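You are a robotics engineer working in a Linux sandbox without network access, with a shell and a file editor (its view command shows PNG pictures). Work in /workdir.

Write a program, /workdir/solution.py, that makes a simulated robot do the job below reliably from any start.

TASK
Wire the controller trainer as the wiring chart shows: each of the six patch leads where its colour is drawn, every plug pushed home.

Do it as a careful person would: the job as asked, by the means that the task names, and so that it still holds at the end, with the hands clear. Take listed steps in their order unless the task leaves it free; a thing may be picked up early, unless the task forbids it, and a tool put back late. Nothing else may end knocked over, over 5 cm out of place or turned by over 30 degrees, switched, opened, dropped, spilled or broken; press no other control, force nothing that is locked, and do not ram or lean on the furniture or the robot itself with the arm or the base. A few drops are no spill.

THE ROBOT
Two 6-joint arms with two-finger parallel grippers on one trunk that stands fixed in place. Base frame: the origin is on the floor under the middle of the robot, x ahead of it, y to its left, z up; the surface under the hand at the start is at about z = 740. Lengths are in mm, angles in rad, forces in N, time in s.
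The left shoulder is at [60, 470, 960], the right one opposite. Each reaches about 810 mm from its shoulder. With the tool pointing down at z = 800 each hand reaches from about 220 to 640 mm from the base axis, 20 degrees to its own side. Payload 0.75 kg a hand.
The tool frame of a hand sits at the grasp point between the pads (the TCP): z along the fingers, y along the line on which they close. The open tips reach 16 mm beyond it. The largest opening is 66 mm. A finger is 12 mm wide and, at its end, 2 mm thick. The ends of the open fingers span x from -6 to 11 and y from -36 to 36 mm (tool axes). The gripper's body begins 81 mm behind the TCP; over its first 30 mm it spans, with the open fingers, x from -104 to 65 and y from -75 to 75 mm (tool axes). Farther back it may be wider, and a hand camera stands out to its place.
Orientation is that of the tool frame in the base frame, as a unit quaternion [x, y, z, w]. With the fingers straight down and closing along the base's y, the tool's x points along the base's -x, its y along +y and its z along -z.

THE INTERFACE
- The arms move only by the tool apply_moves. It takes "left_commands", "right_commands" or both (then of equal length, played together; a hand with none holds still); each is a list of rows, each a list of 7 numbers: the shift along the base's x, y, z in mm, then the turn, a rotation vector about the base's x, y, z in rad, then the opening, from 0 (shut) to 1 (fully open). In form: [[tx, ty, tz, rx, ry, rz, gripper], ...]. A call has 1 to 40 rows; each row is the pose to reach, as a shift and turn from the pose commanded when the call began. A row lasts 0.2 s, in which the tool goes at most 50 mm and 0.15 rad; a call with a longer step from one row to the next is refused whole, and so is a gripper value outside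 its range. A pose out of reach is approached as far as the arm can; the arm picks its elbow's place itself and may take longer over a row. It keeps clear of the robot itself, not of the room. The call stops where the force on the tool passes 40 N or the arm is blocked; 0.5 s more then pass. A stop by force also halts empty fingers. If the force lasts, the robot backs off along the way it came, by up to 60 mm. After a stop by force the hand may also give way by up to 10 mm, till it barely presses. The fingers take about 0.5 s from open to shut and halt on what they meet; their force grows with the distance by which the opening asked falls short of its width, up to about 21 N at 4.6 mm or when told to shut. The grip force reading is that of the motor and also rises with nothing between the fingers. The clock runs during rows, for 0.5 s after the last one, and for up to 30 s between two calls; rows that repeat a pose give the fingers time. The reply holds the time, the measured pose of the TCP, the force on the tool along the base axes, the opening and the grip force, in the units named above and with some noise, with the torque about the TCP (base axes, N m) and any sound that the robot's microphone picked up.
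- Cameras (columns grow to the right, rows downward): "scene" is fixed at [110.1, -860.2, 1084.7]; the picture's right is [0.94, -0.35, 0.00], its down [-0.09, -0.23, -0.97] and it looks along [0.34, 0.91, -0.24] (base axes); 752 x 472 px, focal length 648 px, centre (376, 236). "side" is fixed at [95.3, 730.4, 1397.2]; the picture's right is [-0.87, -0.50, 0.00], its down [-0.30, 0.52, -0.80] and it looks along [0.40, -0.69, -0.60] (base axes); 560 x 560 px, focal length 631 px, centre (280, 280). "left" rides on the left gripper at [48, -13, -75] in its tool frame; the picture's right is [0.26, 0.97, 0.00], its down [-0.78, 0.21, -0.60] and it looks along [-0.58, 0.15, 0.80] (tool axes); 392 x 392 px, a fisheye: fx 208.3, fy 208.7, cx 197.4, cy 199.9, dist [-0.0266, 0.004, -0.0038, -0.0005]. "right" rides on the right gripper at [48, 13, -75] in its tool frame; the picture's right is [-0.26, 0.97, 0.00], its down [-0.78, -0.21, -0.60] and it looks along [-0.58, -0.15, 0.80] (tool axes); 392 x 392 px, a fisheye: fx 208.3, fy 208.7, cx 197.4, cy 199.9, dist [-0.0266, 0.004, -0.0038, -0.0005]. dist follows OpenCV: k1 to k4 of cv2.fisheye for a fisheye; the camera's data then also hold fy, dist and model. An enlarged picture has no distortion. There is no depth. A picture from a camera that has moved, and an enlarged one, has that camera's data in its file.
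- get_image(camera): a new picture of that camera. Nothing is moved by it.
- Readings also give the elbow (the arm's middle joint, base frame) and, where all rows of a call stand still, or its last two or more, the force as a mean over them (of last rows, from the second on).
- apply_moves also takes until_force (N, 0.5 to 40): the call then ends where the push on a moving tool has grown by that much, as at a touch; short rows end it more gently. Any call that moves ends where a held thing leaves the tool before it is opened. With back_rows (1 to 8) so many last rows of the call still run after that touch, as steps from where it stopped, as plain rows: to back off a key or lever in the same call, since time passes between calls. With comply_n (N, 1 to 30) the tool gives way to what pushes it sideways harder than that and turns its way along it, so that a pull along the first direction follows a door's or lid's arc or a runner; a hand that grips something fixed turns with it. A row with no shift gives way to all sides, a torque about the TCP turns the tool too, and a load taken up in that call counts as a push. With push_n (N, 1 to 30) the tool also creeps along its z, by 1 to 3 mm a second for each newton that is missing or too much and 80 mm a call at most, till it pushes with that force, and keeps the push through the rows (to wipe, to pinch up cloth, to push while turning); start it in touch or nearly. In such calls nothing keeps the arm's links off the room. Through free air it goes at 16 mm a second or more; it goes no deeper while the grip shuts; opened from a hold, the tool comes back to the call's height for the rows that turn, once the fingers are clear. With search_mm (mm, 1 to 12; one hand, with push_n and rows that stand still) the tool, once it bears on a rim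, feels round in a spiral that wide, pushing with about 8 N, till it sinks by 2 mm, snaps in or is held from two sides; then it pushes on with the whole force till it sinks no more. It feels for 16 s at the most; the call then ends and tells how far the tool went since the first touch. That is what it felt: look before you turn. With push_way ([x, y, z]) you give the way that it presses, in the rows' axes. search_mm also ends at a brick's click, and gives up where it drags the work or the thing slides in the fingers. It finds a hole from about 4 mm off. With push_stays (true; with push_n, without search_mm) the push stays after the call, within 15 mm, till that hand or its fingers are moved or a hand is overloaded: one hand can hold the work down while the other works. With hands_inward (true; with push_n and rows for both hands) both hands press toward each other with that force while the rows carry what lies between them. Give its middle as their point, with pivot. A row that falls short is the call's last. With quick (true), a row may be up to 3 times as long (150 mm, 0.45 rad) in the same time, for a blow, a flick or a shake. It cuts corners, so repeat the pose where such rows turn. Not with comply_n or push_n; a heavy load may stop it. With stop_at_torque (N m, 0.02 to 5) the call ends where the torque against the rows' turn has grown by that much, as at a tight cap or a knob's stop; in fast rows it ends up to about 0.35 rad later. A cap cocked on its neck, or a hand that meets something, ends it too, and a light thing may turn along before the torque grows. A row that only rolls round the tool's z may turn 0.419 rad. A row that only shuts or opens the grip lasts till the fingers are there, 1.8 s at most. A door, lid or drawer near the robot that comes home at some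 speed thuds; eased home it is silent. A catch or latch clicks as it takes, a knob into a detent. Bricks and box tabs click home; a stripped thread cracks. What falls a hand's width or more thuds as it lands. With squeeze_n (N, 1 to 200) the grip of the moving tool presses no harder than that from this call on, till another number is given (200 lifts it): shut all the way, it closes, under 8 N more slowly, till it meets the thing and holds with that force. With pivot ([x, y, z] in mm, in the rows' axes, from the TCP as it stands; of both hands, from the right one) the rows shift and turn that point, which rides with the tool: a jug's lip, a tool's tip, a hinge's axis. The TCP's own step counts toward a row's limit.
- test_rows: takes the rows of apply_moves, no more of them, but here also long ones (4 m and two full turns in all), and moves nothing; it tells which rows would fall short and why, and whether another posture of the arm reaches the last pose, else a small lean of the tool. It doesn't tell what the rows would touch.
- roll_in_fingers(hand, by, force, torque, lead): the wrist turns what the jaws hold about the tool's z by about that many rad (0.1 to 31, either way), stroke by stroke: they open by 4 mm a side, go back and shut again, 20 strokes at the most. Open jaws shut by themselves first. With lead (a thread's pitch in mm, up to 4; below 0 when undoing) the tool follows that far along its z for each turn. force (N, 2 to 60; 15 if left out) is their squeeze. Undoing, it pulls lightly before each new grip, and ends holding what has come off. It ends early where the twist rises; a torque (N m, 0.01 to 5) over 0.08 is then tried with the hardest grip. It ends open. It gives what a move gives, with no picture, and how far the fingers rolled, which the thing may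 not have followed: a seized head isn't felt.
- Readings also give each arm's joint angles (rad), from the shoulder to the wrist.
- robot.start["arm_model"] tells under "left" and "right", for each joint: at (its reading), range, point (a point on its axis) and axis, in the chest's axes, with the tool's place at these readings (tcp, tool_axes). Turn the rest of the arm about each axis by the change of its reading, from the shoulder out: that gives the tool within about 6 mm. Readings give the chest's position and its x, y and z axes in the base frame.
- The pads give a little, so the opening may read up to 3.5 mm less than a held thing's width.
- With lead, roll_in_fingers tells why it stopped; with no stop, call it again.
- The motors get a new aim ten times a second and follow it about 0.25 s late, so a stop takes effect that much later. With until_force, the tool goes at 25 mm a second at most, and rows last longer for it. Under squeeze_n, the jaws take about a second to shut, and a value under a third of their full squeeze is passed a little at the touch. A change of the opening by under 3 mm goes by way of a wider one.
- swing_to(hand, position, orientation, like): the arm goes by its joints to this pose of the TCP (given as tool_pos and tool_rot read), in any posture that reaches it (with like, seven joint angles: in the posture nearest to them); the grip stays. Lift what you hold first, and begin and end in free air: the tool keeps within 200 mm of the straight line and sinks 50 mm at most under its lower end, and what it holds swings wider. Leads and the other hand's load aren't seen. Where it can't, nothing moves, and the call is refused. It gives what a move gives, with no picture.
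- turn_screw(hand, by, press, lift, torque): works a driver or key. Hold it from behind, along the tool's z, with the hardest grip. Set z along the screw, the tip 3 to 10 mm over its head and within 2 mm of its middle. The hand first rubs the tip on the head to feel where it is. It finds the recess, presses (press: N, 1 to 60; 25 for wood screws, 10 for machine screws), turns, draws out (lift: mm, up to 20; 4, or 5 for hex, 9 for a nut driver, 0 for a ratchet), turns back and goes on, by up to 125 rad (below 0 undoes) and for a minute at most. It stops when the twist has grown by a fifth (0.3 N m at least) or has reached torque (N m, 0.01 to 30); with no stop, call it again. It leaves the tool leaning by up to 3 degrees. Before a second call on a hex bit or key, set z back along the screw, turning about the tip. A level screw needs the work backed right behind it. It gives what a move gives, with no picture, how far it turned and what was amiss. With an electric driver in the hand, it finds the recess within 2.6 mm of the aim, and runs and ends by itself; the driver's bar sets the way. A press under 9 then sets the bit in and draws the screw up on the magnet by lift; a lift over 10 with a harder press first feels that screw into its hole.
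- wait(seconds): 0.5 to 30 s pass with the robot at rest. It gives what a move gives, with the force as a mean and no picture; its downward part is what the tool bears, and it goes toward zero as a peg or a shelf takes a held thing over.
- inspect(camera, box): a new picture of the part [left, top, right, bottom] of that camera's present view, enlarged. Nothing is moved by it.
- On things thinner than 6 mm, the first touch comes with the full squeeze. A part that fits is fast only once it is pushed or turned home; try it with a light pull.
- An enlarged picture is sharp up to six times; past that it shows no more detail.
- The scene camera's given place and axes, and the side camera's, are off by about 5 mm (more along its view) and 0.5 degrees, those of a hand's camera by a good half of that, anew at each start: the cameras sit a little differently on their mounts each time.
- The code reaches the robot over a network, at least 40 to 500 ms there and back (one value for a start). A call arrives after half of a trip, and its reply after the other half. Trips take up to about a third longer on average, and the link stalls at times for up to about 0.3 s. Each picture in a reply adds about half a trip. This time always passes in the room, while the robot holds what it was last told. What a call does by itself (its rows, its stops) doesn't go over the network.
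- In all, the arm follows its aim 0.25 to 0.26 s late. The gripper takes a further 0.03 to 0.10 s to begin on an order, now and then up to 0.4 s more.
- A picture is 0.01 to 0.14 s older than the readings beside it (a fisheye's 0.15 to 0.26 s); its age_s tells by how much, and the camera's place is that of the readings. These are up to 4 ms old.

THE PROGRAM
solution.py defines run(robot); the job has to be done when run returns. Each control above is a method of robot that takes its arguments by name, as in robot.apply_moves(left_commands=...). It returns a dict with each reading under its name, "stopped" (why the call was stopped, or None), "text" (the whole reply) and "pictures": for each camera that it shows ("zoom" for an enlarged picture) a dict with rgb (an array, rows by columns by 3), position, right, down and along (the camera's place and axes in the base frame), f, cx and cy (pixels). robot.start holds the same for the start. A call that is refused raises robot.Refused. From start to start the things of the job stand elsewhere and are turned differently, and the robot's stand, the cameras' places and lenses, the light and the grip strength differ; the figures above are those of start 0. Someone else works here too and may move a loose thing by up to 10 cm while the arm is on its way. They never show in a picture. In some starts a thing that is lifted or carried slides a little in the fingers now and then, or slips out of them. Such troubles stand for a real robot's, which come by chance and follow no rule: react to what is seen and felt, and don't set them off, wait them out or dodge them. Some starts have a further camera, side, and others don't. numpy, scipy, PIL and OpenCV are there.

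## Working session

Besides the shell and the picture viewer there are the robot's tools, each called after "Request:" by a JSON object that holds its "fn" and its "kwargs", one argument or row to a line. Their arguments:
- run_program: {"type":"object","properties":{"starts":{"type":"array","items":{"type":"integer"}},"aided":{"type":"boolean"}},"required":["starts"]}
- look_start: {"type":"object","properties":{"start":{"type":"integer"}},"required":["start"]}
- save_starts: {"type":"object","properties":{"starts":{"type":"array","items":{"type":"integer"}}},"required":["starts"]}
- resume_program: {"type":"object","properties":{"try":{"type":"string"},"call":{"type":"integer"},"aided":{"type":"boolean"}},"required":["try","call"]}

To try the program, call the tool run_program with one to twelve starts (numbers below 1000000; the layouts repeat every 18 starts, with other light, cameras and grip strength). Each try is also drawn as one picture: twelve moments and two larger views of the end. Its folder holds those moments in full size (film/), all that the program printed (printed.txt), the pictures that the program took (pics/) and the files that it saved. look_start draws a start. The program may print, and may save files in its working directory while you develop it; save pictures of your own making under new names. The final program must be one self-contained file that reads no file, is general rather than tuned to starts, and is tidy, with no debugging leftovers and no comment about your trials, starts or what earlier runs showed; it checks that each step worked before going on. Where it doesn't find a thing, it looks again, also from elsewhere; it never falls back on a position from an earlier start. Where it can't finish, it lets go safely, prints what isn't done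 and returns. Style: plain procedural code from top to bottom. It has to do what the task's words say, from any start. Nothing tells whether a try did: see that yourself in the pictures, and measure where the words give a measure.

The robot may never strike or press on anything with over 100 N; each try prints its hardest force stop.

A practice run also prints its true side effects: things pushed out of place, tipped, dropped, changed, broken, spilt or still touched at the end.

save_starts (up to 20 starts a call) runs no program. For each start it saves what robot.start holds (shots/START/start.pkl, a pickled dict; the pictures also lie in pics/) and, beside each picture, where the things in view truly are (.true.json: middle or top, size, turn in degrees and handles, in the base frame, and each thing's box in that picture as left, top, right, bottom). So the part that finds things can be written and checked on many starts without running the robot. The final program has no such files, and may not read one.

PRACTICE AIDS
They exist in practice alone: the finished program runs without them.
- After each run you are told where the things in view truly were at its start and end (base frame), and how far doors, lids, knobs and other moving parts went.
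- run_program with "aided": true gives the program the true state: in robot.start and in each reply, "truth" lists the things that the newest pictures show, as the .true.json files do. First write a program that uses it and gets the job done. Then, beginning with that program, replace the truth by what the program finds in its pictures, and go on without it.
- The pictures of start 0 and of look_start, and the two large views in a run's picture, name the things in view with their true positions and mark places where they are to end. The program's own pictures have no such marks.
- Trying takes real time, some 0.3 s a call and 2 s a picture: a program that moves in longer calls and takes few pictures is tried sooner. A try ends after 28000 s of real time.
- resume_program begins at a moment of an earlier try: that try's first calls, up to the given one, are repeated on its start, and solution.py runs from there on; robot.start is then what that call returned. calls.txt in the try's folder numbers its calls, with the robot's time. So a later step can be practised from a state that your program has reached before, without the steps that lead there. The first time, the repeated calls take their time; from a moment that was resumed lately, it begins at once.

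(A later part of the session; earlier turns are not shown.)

View /workdir/tmp/a.png

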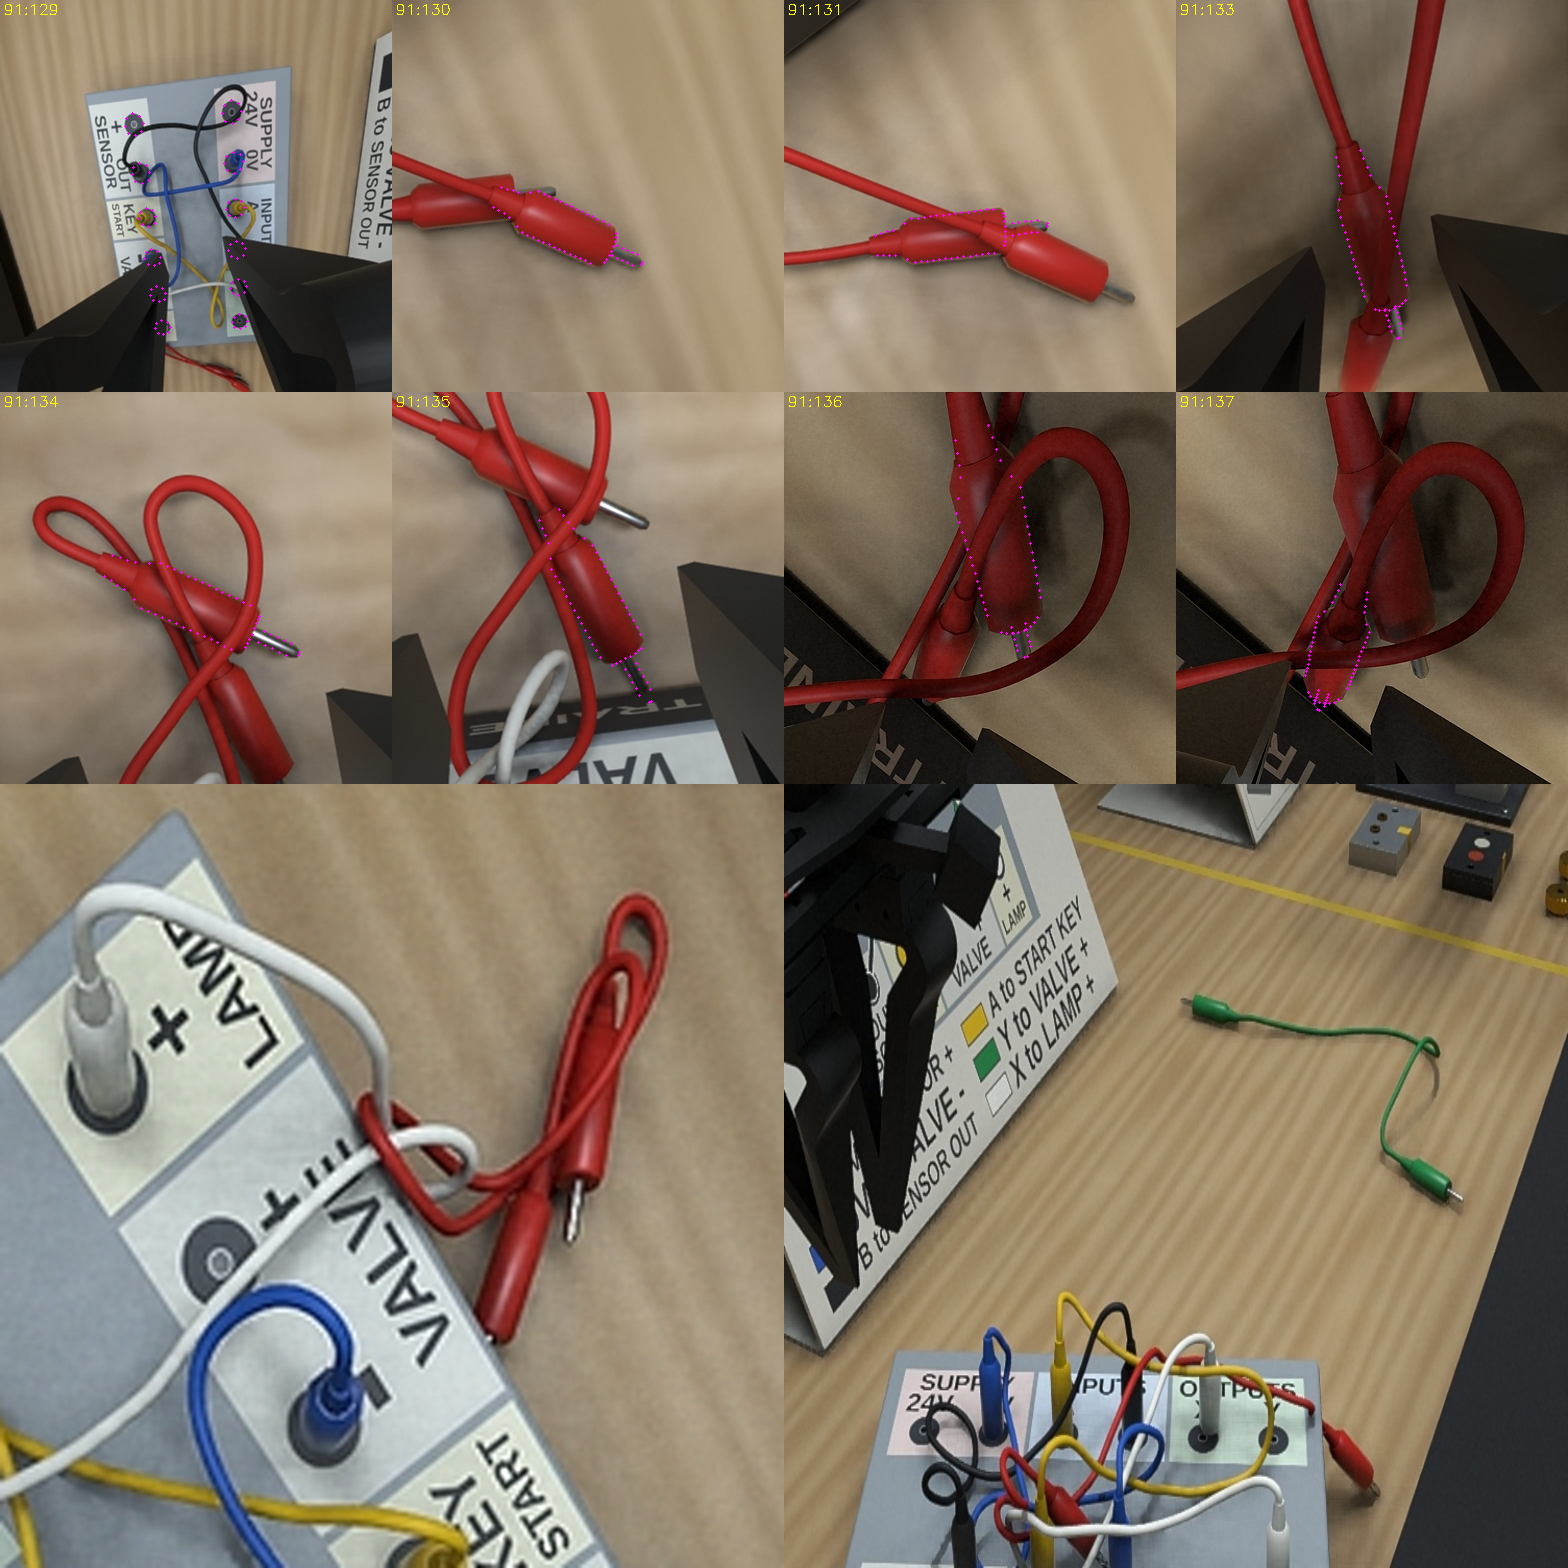

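```bash
cd /workdir/dev; wc -l p?.py; cat p6.py
```

```text
  449 p1.py
  214 p2.py
  172 p3.py
   56 p4.py
  410 p5.py
  558 p6.py
 1859 total
from p5 import *
#CUT


# ---------------------------------------------------------------- handling plugs

def holding(hand):
    return 9.5 < width(hand) < 12.6


def in_room(hand, held):
    """A held plug's pose in the room, from its pose in the tool frame."""
    place, axes = pose(hand)
    return place + axes @ held[0], axes @ held[1]


def in_hand(hand, plug):
    """A plug's pose in the tool frame, centred between the pads."""
    place, axes = pose(hand)
    return (plug[0] - place) @ axes * [1, 0, 1], unit(plug[1] @ axes * [1, 0, 1])


def lower(hand, place, axes):
    """Comes straight down to a pose, so that the fingertips just bear on what may be under them. Stops at an obstacle."""
    for _ in range(3):
        short = glide(hand, place + 7 * UP, axes, step=6)
        state['note'].append(round(short, 1))#DBG
        if short > 8:
            return
        if length((pose(hand)[0] - place) * FLAT) < 1.7:
            break
    for _ in range(3):
        short = glide(hand, place - 2 * UP, axes, step=4)
        state['note'].append(round(short, 1))#DBG
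        if short > 8 or pose(hand)[0][2] - place[2] < 1.5 or state["reading"][hand + "_ft_force"][2] > 4:
            return


def withdraw(hand):
    """Opens the fingers a little and draws them away from a plug."""
    if not state["gap"][hand]:
        set_gap(hand, np.clip(round(width(hand)) + 12, RELEASE_GAP, 35))
    place, axes = pose(hand)
    way = way_out(hand, place, axes, state["gap"][hand])
    glide(hand, place + 40 * (UP if way is None else way) + 12 * UP, step=10)


def pick(hand, plug, grasp):
    """Picks up a loose plug; gives its pose in the tool frame, or None."""
    state["failed"].append((hand, grasp, body(plug)))
    make_room(hand, body(plug))
    place, axes = grasp_pose(plug, grasp)
    way = way_out(hand, place, axes, grasp_gap(grasp))
    set_gap(hand, grasp_gap(grasp))
    if not travel(hand, inverse(hand, place + 65 * way, axes), table_z() + 160):
        return None
    for back in (45, 26):
        short = glide(hand, place + back * way, axes, step=8)
        plug = confirm_plug(hand, state["colour"], plug, True) or plug
        grasp = best_grasp(hand, plug, *grasp[:2], 0.2)[1]
        if short > 15 or not grasp:
            log('regrasp None', short)
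            withdraw(hand)
            return None
        place, axes = grasp_pose(plug, grasp)
        way = way_out(hand, place, axes, grasp_gap(grasp))
    if grasp_gap(grasp) != state["gap"][hand]:
        set_gap(hand, grasp_gap(grasp))
    lower(hand, place, axes)
    error = pose(hand)[0] - place
    log('down', error @ about_z(heading(plug[1])), np.degrees(turn_of(axes.T @ pose(hand)[1])), state["reading"][hand + "_ft_force"], 'grasp', np.degrees(grasp[:4]).round(), grasp.shift, 'pinch', pinches(plug, place, axes))
    if length(error) < 7:
        set_gap(hand, 0)
        place, axes = pose(hand)
        above = place[2] - floor_height(plug, axes, grasp_gap(grasp))
        tip, pin = swung(plug, grasp.skew, grasp.shift)
        held = in_hand(hand, (tip + UP * (above if above < 2 and not grasp.roll else 0), pin))
        log('grip', width(hand), held[0], np.degrees(np.arctan2(held[1][0], held[1][2])).round())
        if holding(hand):
            glide(hand, place + 55 * UP)
        if holding(hand):
            state["failed"].pop()
            return held
    log('lost', width(hand))
    state["stirred"] = True
    withdraw(hand)
    return None


def see_held(hand, held, known):
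    """Measures how a plug sits in the fingers; None if it can't be made out. A known pose is kept unless it clearly changed."""
    place, axes = pose(hand)
    tip, pin = in_room(hand, held)
    for radius, slides, pitches in ((24, (0, 4, -4), (0,)), (38, (0, 6, -6, 12, -12), (0, 0.2, -0.2, 0.4, -0.4))):
        view = look(hand, around(tip - 12 * pin, radius))
        starts = [(tip + aside * axes[:, 1], pin) for aside in (2.5, -2.5)]
        starts += [(tip - GRIP_AT * pin + (GRIP_AT + slide) * way, way) for slide in slides for pitch in pitches
                   for way in [turn(pitch * axes[:, 1]) @ pin]]
        share, *kept = fit_plug(view, tip, pin, last=30, reaches=(0.7, 0.7), firm=(2, 2))
        options = [(share + 0.25 * known, *kept)] + [fit_plug(view, *start, last=30, firm=(0.4, 0.3)) for start in starts]
        share, *plug = max(options, key=lambda option: option[0] - (abs(option[2] @ axes[:, 1]) > 0.13))
        log('held', round(options[0][0] - .25 * known, 2), round(max(o[0] for o in options[1:]), 2), (plug[0] - place) @ axes, np.degrees(np.arctan2(plug[1] @ axes[:, 0], plug[1] @ axes[:, 2])).round(1), np.degrees(plug[1] @ axes[:, 1]).round(1), radius, view=view, plug=plug)
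        if share > 0.6 and abs(plug[1] @ axes[:, 1]) <= 0.13:
            return (plug[0] - place) @ axes, plug[1] @ axes
    return None


def see_tipping(hand, held):
    """A held plug's pose anew if the picture clearly shows it tipped between the pads, else as it was."""
    place, axes = pose(hand)
    tip, pin = in_room(hand, held)
    view = look(hand, around(tip - 12 * pin, 24))
    sight, options = unit(tip - PIN * pin - view["place"]), []
    for pitch in (0, -0.35, -0.28, -0.21, 0.21, 0.28, 0.35, 0.42, 0.5, 0.57):
        way = turn(pitch * axes[:, 1]) @ pin
        start = tip + PIN * (way - pin) + sight * ((GRIP_AT - PIN) * (way - pin) @ sight)
        share, *plug = fit_plug(view, start, way, last=30, reaches=(1, 0.7), firm=(0.1, 0.3))
        options.append((share - 0.15, ((plug[0] - place) @ axes, plug[1] @ axes)) if pitch else (share, held))
    log('tipping', [round(float(o[0]), 2) for o in options], view=view)
    return max(options, key=lambda option: option[0])[1]


def bring(hand, goal, height, via=()):
    """Carries a held plug through free air; tells whether it got there. A taut cable may have tugged at the other plug."""
    arrived = travel(hand, goal, height, via)
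    if length(np.multiply(state["reading"][hand + "_ft_force"], FLAT)) > 14:
        log('TAUT', state["reading"][hand + "_ft_force"])
        state["stirred"] = True
        state["loosened"] |= {socket for socket, colour in state["seated"].items() if colour == state["colour"]}
    return arrived and holding(hand)


def sink(hand):
    """Goes straight down till a held plug is just over what lies under it, or till the hand meets something."""
    place = pose(hand)[0]
    glide(hand, place * FLAT + UP * min(place[2], rest_level(place) + 25), until_force=15)


def lay_down(hand, held, plug, grasp, via):
    """Lays a held plug down at a pose; gives the pose in which it was left."""
    make_room(hand, body(plug))
    place, axes = grasp_pose(plug, Grasp(*grasp[:2]))
    if bring(hand, inverse(hand, place + 40 * UP, axes), table_z() + 110, via):
        glide(hand, place + 3 * UP, axes, step=8)
    elif holding(hand):
        sink(hand)
    laid = in_room(hand, held)
    log('laid', width(hand), body(laid))
    withdraw(hand)
    state["tried"].append(plug)
    return laid[0] * FLAT + UP * rest_level(body(laid)), unit(laid[1] * FLAT)


def sighted_place(socket):
    """Where a socket is, as the hand's camera saw the panel last."""
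    middle, axes = state["sighted"]
    return middle + axes @ SOCKETS[socket]


def see_socket(hand, socket, radius):
    """Looks at the panel round a socket; tells whether it could be made out. In a wide picture it is sought farther off."""
    view, wide = look(hand, around(sighted_place(socket), radius)), radius > 60
    for guess in [state["sighted"]] + ([match_panel(view, *state["sighted"], 12, 0)] if wide else []):
        middle, axes, shares = fit_rings(view, *guess, reaches=(5, 3, 2) if wide else (3, 2, 1.5), stiff=0.05)
        log('socket', shares[socket].round(2), shares.sum().round(1), middle + axes @ SOCKETS[socket] - socket_place(socket), np.degrees(turn_of(axes @ state['panel'][1].T)), view=view, panel=(middle, axes))
        if shares[socket] >= 0.3 or shares.sum() >= 1.5:
            state["sighted"] = middle, axes
            return True
    return False


def approach(hand, held, socket, bearing, offset):
    """Brings a held plug down toward its socket, or beside it, looking at both; gives its pose in the fingers, or None."""
    state["sighted"], seen = state["panel"], False
    for height, radius in ((45, 90), (22, 45)):
        if held and holding(hand):
            glide(hand, *upright_pose(held, sighted_place(socket) + offset + height * UP, bearing), step=8)
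            seen |= see_socket(hand, socket, radius)
            held = see_held(hand, held, True)
    state["stirred"] |= length((sighted_place(socket) - socket_place(socket)) * FLAT) > 4
    return held if seen else None


def has_room(hand, held, point, bearing):
    """Whether the hand can hold a plug upright with its tip at a point."""
    q = inverse(hand, *upright_pose(held, point, bearing))
    return clearance(hand, q, 12) > 3 and joint_room(q) > 0.02


def side_step(hand, held, socket, bearing):
    """From which side a plug next slides to a socket that a cable gets in the way of: an offset, or zero for from above."""
    tries = state["pinched"].count(socket)
    offsets = [SWEEP * about_z(bearing + angle)[:, 0] for angle in (np.pi, 1.4, -1.4, 0)]
    offsets = [offset for offset in offsets
               if all(has_room(hand, held, socket_place(socket) + share * offset, bearing) for share in (1, -0.7))]
    return offsets[(tries - 1) % len(offsets)] if tries and offsets else np.zeros(3)


def sweep(hand, held, socket, bearing, offset):
    """Lowers a held plug beside its socket and moves it well past the hole just over the panel, to shove cables away."""
    past = next((share for share in (-1.5, -1.1) if has_room(hand, held, socket_place(socket) + share * offset, bearing)), -0.7)
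    for share, height in ((1, 7), (1, 2), (0, 1.5), (past, 1.5), (-0.3, 3)):
        glide(hand, *upright_pose(held, sighted_place(socket) + share * offset + height * UP, bearing), step=5)
        log('sweep', (in_room(hand, held)[0] - sighted_place(socket)) @ about_z(bearing), state["reading"][hand + "_ft_force"], view=look(hand, around(sighted_place(socket), 45)))


def hover(hand, held, socket, bearing):
    """Brings a held plug's tip to just over the middle of its socket; tells whether it got there."""
    error = np.zeros(3)
    for step, (height, damping) in enumerate(((4 if socket in state["pinched"] else 8, 0), (4, 0.2), *[(3.5, 0.6)] * 4)):
        glide(hand, *upright_pose(held, sighted_place(socket) + height * UP + damping * error * FLAT, bearing), step=8)
        if not step:
            see_socket(hand, socket, 45)
        error = in_room(hand, held)[0] - sighted_place(socket)
        log('aim', height, error @ about_z(bearing))
        if length(error * FLAT) < 0.8 and error[2] < 7:
            break
    return holding(hand) and length(error * FLAT) < 3


def true_tip(hand, held, socket):
    """From a plug that stands on the panel: by how much its tip is off what the picture alone suggests, in the tool frame."""
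    eye, tip = camera_pose(hand, read_joints(hand), state["offsets"][hand])[0], in_room(hand, held)[0]
    normal = state["sighted"][1][:, 2]
    beyond = (sighted_place(socket) - tip) @ normal / (unit(tip - eye) @ normal)
    log('contact', round(beyond, 1), tip + beyond * unit(tip - eye) - sighted_place(socket))
    return np.clip(beyond, -7, 7) * unit(tip - eye) @ pose(hand)[1]


def seat(hand, held, socket, bearing):
    """Sets a plug on its socket and presses it till it snaps home. After a miss it sees where the tip stands, and aims anew."""
    drift, stray = state["drift"][hand], np.zeros(3)
    for force, aside in ((7, 0), (8, 0), (10, 0), (10, 1.8), (10, -1.8)):
        aimed = held[0] + drift + stray + aside * np.cross(held[1], [0, 1, 0]), held[1]
        if not hover(hand, aimed, socket, bearing):
            break
        for least in (0, 2.2):
            above = (in_room(hand, aimed)[0] - sighted_place(socket))[2]
            if above > least:
                glide(hand, pose(hand)[0] - UP * (above + 4), step=4)
        state['note'].append(((in_room(hand, aimed)[0] - sighted_place(socket)) @ about_z(bearing)).round(1).tolist())#DBG
        press(hand, [force])
        error = in_room(hand, aimed)[0] - sighted_place(socket)
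        entered = error[2] < -2.8
        if not entered and see_socket(hand, socket, 45):
            held = see_held(hand, held, True) or held
            drift = true_tip(hand, held, socket)
            stray = np.clip(0.3 * stray + 0.6 * (error * FLAT) @ pose(hand)[1], -3, 3)
        if entered and "snap" not in state["heard"]:
            press(hand, [13, 17, 21, 25])
        log('peck', 'SNAP' if 'snap' in state['heard'] else 'jam' if entered else 'miss', (in_room(hand, aimed)[0] - sighted_place(socket)) @ about_z(bearing), width(hand), 'drift', drift, 'stray', stray)
        if "snap" in state["heard"]:
            press(hand, [15])
            state["drift"][hand] = (state["drift"][hand] + drift) / 2
            return True
        glide(hand, pose(hand)[0] + UP * (np.clip((sighted_place(socket) - in_room(hand, aimed)[0])[2], 0, PIN) + 7), step=6)
    return False


def is_home(hand, socket):
    """Whether a plug that stands between the open fingers is down on the panel; None if the picture leaves it open."""
    view = look(hand, around(sighted_place(socket) + 15 * UP, 45))
    middle, axes, rims = fit_rings(view, *state["sighted"], reaches=(3, 2, 1.5), stiff=0.05)
    share, height = standing_height(view, middle + axes @ SOCKETS[socket], axes[:, 2])
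    log('standing', socket, state['seated'][socket], height, round(share, 2), rims[socket].round(2), 'true', state['robot'].height(socket), view=view, panel=(middle, axes))
    if rims[socket] >= 0.88:
        return False
    return None if share < 0.5 or rims[socket] < 0.15 else bool(height < 1.4)


def pull_out(hand, socket):
    """Grips the seated plug that stands between the fingers and pulls it out; tells whether it has it."""
    set_gap(hand, 0)
    place = pose(hand)[0]
    state["stirred"] = True
    state["loosened"].add(socket)
    if holding(hand):
        press(hand, np.linspace(-12, -26, 10))
        log('unplugged', state['heard'], width(hand))
    if holding(hand) and pose(hand)[0][2] - place[2] > PIN - 3:
        del state["seated"][socket]
        glide(hand, place + 75 * UP, step=8)
    return holding(hand) and socket not in state["seated"]


def plug_in(hand, held, socket):
    """Carries a held plug to its socket, pushes it home and lets go; tells whether it is in.

    After a failure it tries from another direction. A plug that springs back off a cable under it is pulled out again.
    """
    bearings = []
    while holding(hand) and len(bearings) < 2:
        held = see_held(hand, held, False)
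        if held and (bearings or socket in state["pinched"]):
            held = see_tipping(hand, held)
        if not held or not 24 < (held[0] - PAD) @ held[1] < 44:
            break
        cost, bearing = best_bearing(hand, socket, held, 0.3, bearings)
        offset = side_step(hand, held, socket, bearing)
        log('bearing', hand, socket, round(cost, 1), np.degrees(bearing).round(), offset)
        make_room(hand, socket_place(socket))
        above = inverse(hand, *upright_pose(held, socket_place(socket) + offset + 70 * UP, bearing))
        if cost == np.inf or not bring(hand, above, table_z() + 160):
            break
        seen = approach(hand, held, socket, bearing, offset)
        if seen and offset.any():
            sweep(hand, seen, socket, bearing, offset)
        if seen and seat(hand, seen, socket, bearing):
            state["seated"][socket] = state["colour"]
            state["loosened"].discard(socket)
            set_gap(hand, RELEASE_GAP)
            home = is_home(hand, socket)
            if home is None:
                state["loosened"].add(socket)
            if home is not False:
                return True
            state["pinched"].append(socket)
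            if state["pinched"].count(socket) > 5 or not pull_out(hand, socket):
                return socket in state["seated"]
            held = seen
        else:
            state["stirred"] = True
            bearings.append(bearing)
            glide(hand, pose(hand)[0] + 55 * UP, step=8)
    return False


def reach_for(hand, socket):
    """Puts the open fingers round a seated plug; tells whether they got there."""
    held, state["sighted"] = ready_hold(READY_ANGLE), state["panel"]
    cost, bearing = best_bearing(hand, socket, held, 0.3)
    place, axes = upright_pose(held, socket_place(socket) - PIN * UP, bearing)
    way = unit(UP / 3 - axes[:, 2])
    make_room(hand, place)
    set_gap(hand, GRASP_GAP)
    if cost == np.inf or not travel(hand, inverse(hand, place + 80 * way, axes), table_z() + 160):
        return False
    for back in (55, 28, 0, 0):
        place = upright_pose(held, sighted_place(socket) - PIN * UP, bearing)[0]
        short = glide(hand, place + back * way, axes, step=6)
        if back:
            see_socket(hand, socket, 35 + back)
    log('unplug', socket, round(short, 1))
    return short < 5


# ---------------------------------------------------------------- the job

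def carry(plug, partner, hand, grasp, place, held=None, via=()):
    """Takes a plug, which may be held already, to another place on the table."""
    log('move', hand, grasp and np.degrees(grasp[:4]).round(), place and body(place), place and np.degrees(heading(place[1])).round(), np.round(via).tolist())
    if not hand:
        state["failed"].append((None, None, body(plug)))
    held = hand and (held or pick(hand, plug, grasp))
    if held:
        laid = lay_down(hand, held, place, grasp, via)
        state["stirred"] |= len(via) > 0
        state["loose"][state["colour"]] = [laid] + ([dragged(partner, [*via, tail(laid)])] if partner else [])


def tow(plug, picks, sockets, held=None):
    """Draws a lead far out to one side, so that its other plug follows into the open, and lays it beside the trainer.

    The stiff cable may shove the other plug on the way back, so it is laid far from the table's edge.
    """
    side, middle = SIDE[picks[0][1]], state["panel"][0]
    via = [] if held else lane_route(body(plug), side, 300)
    via.append([max(middle[0] - 50, 410), middle[1] + side * 520, table_z() + 220])
    partner = middle * FLAT + [-100, side * 210, table_z() + 6], np.array([0, -side, 0])
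    places = [(cost + max(0, FAR_OUT - tail(place)[0]) / 12, place)
              for cost, place in places_to_plug_from(socket_costs(sockets[1]), socket_place(sockets[0]), partner)
              if side * on_panel(body(place))[1] > 0 and on_panel(body(place))[0] > -60 and side * place[1][1] < 0.1]
    hand, grasp, place = plan_move(plug, picks, places)
    log('tow', hand)
    if held and not hand:
        _, hand, grasp = picks[0]
        place = min(places, key=lambda option: option[0])[1]
    carry(plug, partner, hand, grasp, place, held, via)


def fetch(plugs, sockets):
    """Brings a loose lead a step nearer to lying in the open on the side of its first socket."""
    taker = nearer_hand(sockets[0])
    options = [(cost + 5 * (hand != taker) - SIDE[taker] * body(plug)[1] / 300, hand, index)
               for index, plug in enumerate(plugs) for cost, hand, _ in picks_of(plug)]
    if not options:
        state["tried"].append(plugs[0])
        return
    _, hand, index = min(options)
    plug, partner = plugs[index], plugs[1 - index] if len(plugs) > 1 else None
    picks = [option for option in picks_of(plug) if option[1] == hand]
    if hand == taker:
        tow(plug, picks, sockets)
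    else:
        hand, grasp, place = plan_move(plug, picks, places_to_hand_over(taker))
        via = lane_route(body(plug), SIDE[taker], SIDE[taker] * on_panel(body(place))[1]) if place else ()
        carry(plug, partner, hand, grasp, place, via=via)


def nearer_hand(socket):
    return "left" if SOCKETS[socket, 1] > 0 else "right"


def start_over(sockets):
    """Pulls out the one plug of a lead that is in, to draw its other plug from where it can't be found or picked up.

    Every second time the lead's sockets are then taken in the other order.
    """
    socket, other = sockets if sockets[0] in state["seated"] else sockets[::-1]
    hand = nearer_hand(socket)
    state.update(tried=[], failed=[])
    if reach_for(hand, socket) and pull_out(hand, socket):
        plug = socket_place(socket), np.array([1.0, 0, 0])
        tow(plug, [(0, hand, Grasp(READY_ANGLE, np.pi))], [socket, other], ready_hold(READY_ANGLE))
        state["restarted"].append(state["colour"])
        if state["restarted"].count(state["colour"]) % 2 == 0:
            sockets.reverse()
    else:
        withdraw(hand)


def make_sure(socket):
    """Takes a close look at a plug that may have come loose, and plugs it in anew if it has."""
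    hand = nearer_hand(socket)
    if reach_for(hand, socket):
        if is_home(hand, socket) is not False:
            state["loosened"].discard(socket)
        elif pull_out(hand, socket):
            plug = socket_place(socket), np.array([1.0, 0, 0])
            return deliver(hand, ready_hold(READY_ANGLE), socket, plug, Grasp(READY_ANGLE, np.pi), None, socket_place(socket))
    withdraw(hand)


def deliver(hand, held, socket, plug, grasp, partner, anchor):
    """Plugs a held plug in, or else lays it down where it can be taken anew."""
    if plug_in(hand, held, socket):
        state["loose"][state["colour"]] = [partner] if partner else []
        state["tried"] = []
    elif holding(hand):
        places = places_to_plug_from(socket_costs(socket), anchor, partner)
        place = plan_move(plug, [(0, hand, grasp)], places)[2] or min(places, key=lambda option: option[0])[1]
        return carry(plug, partner, hand, grasp, place, held)
    withdraw(hand)


def stuck(plug):
    """Whether a loose plug lies where it can't be picked up."""
    failures = sum(length(spot - body(plug)) < 25 for _, _, spot in state["failed"])
    return failures > 2 or min([np.inf] + [option[0] for option in picks_of(plug)]) > 14


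def advance(colour, sockets):
    """Takes one step with a lead: plugs one end in, or lays it where it is easier to take."""
    empty = [socket for socket in sockets if socket not in state["seated"]]
    plugs = find_plugs(colour, len(empty))
    state["picks"] = {}
    trouble = len(plugs) < len(empty) or any(map(stuck, plugs))
    if trouble: log('trouble', len(plugs), [stuck(p) for p in plugs])#DBG
    if len(empty) == 1 and (trouble or len(state["tried"]) > 5):
        return start_over(sockets)
    if not plugs:
        state["stirred"] = True
        return
    astray = any(on_panel(body(plug))[1] * np.sign(SOCKETS[sockets[0], 1]) < -20 for plug in plugs)
    if len(empty) == 2 and (trouble or astray) and len(state["tried"]) < 6:
        return fetch(plugs, sockets)
    socket, costs = empty[0], socket_costs(empty[0])
    anchor = socket_place(min(sockets, key=lambda socket: socket in empty))
    options = []
    for plug, partner in zip(plugs, plugs[::-1] if len(plugs) > 1 else [None]):
        strain = length((tail(partner) - anchor) * FLAT) - SLACK if partner else 0
        cramp = max(0, 40 - free_space(body(partner)[None])[0]) / 12 if partner else 0
        cost, hand, grasp = plan_direct(plug, costs)
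        rank = min(cost, 20) + cramp + (10 + strain / 50 if strain > 0 else strain / 100)
        options.append((rank, cost, strain, hand, grasp, plug, partner))
    _, cost, strain, hand, grasp, plug, partner = min(options, key=lambda option: option[0])
    log('plan', colour, socket, {h: round(float(costs[h, READY_ANGLE]), 1) for h in SIDE}, round(cost, 1), round(strain), hand, grasp and np.degrees(grasp[:4]).round())
    if strain > 0 and len(state["tried"]) < 5:
        move = plan_move(partner, picks_of(partner), places_to_plug_from(socket_costs(empty[1]), anchor, plug))
        if move[0]:
            return carry(partner, plug, *move)
    if cost > min(costs.values()) + 3 + len(state["tried"]):
        move = plan_move(plug, picks_of(plug), places_to_plug_from(costs, anchor, partner))
        if move[0] or not hand:
            return carry(plug, partner, *move)
    held = hand and pick(hand, plug, grasp)
    if held:
        deliver(hand, held, socket, plug, grasp, partner, anchor)


def unsure(sockets):
    """Those of some sockets whose plugs are in but may have come loose."""
    return [socket for socket in sockets if socket in state["seated"] and socket in state["loosened"]]


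def is_done(sockets):
    return all(socket in state["seated"] for socket in sockets) and not unsure(sockets)


def wire(colour, sockets):
    """Works at one lead till both its plugs are in."""
    state.update(colour=colour, tried=[], failed=[])
    for k in range(14):
        if state["stirred"]:
            check_trainer(np.array([0, 20 * np.sign(SOCKETS[sockets[0], 1]), 0]))
        if is_done(sockets) or state["reading"]["time_s"] > TIME_LIMIT:
            break
        if all(socket in state["seated"] for socket in sockets):
            make_sure(unsure(sockets)[0])
        else:
            advance(colour, sockets)
        state['robot'].shot(f'{colour}{k}'); state['robot'].wait(seconds=0.5); state['robot'].snap(f'{colour} {k} {len(state["seated"])}')#DBG
    state["stirred"] = True


def wire_trainer():
    """Does the whole job; tells what is left undone."""
    for hand in SIDE:
        feel_friction(hand)
    if not (find_trainer() or find_trainer()):
        return ["the trainer was not found"]
    log('trainer', state['panel'][0])
    wiring = read_chart(min(SIDE, key=lambda hand: length(pose(hand)[0] - state["panel"][0])))
    if not wiring:
        return ["the wiring chart could not be read"]
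    state['note'].clear()
    survey()
    state['wiring'] = wiring; state['robot'].wait(seconds=0.5); state['robot'].snap('surveyed')#DBG
    for _ in range(3):
        for colour in sorted(wiring, key=lambda colour: (abs(SOCKETS[wiring[colour][0], 1]), wiring[colour][0])):
            if not is_done(wiring[colour]):
                wire(colour, wiring[colour])
        seen = [check_trainer(np.array([0, 70 * side, 0])) for side in (1, -1)]
        if is_done(range(len(SOCKETS))) or state["reading"]["time_s"] > TIME_LIMIT:
            break
    return ([f"no {colour} plug is surely home in socket {socket + 1}" for colour in wiring for socket in wiring[colour]
             if not is_done([socket]) or state["pinched"].count(socket) > 5]
            + ["the finished wiring could not be checked by eye"] * (not any(seen)))


def let_go(hand):
    """Puts down what a hand may still hold, and parks it."""
    if not state["gap"][hand]:
        sink(hand)
        withdraw(hand)
    park(hand)


def run(robot):
    begin(robot)
    state['logger'] = robot.logger#DBG
    try:
        undone = wire_trainer()
    except robot.Refused as refusal:
        undone = [f"{len(SOCKETS) - len(state['seated'])} plugs, as the robot refused a move: {refusal}"]
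    for hand in SIDE:
        let_go(hand)
    print("Not done: " + "; ".join(undone) if undone else "All six leads are plugged in as the chart shows.")
```

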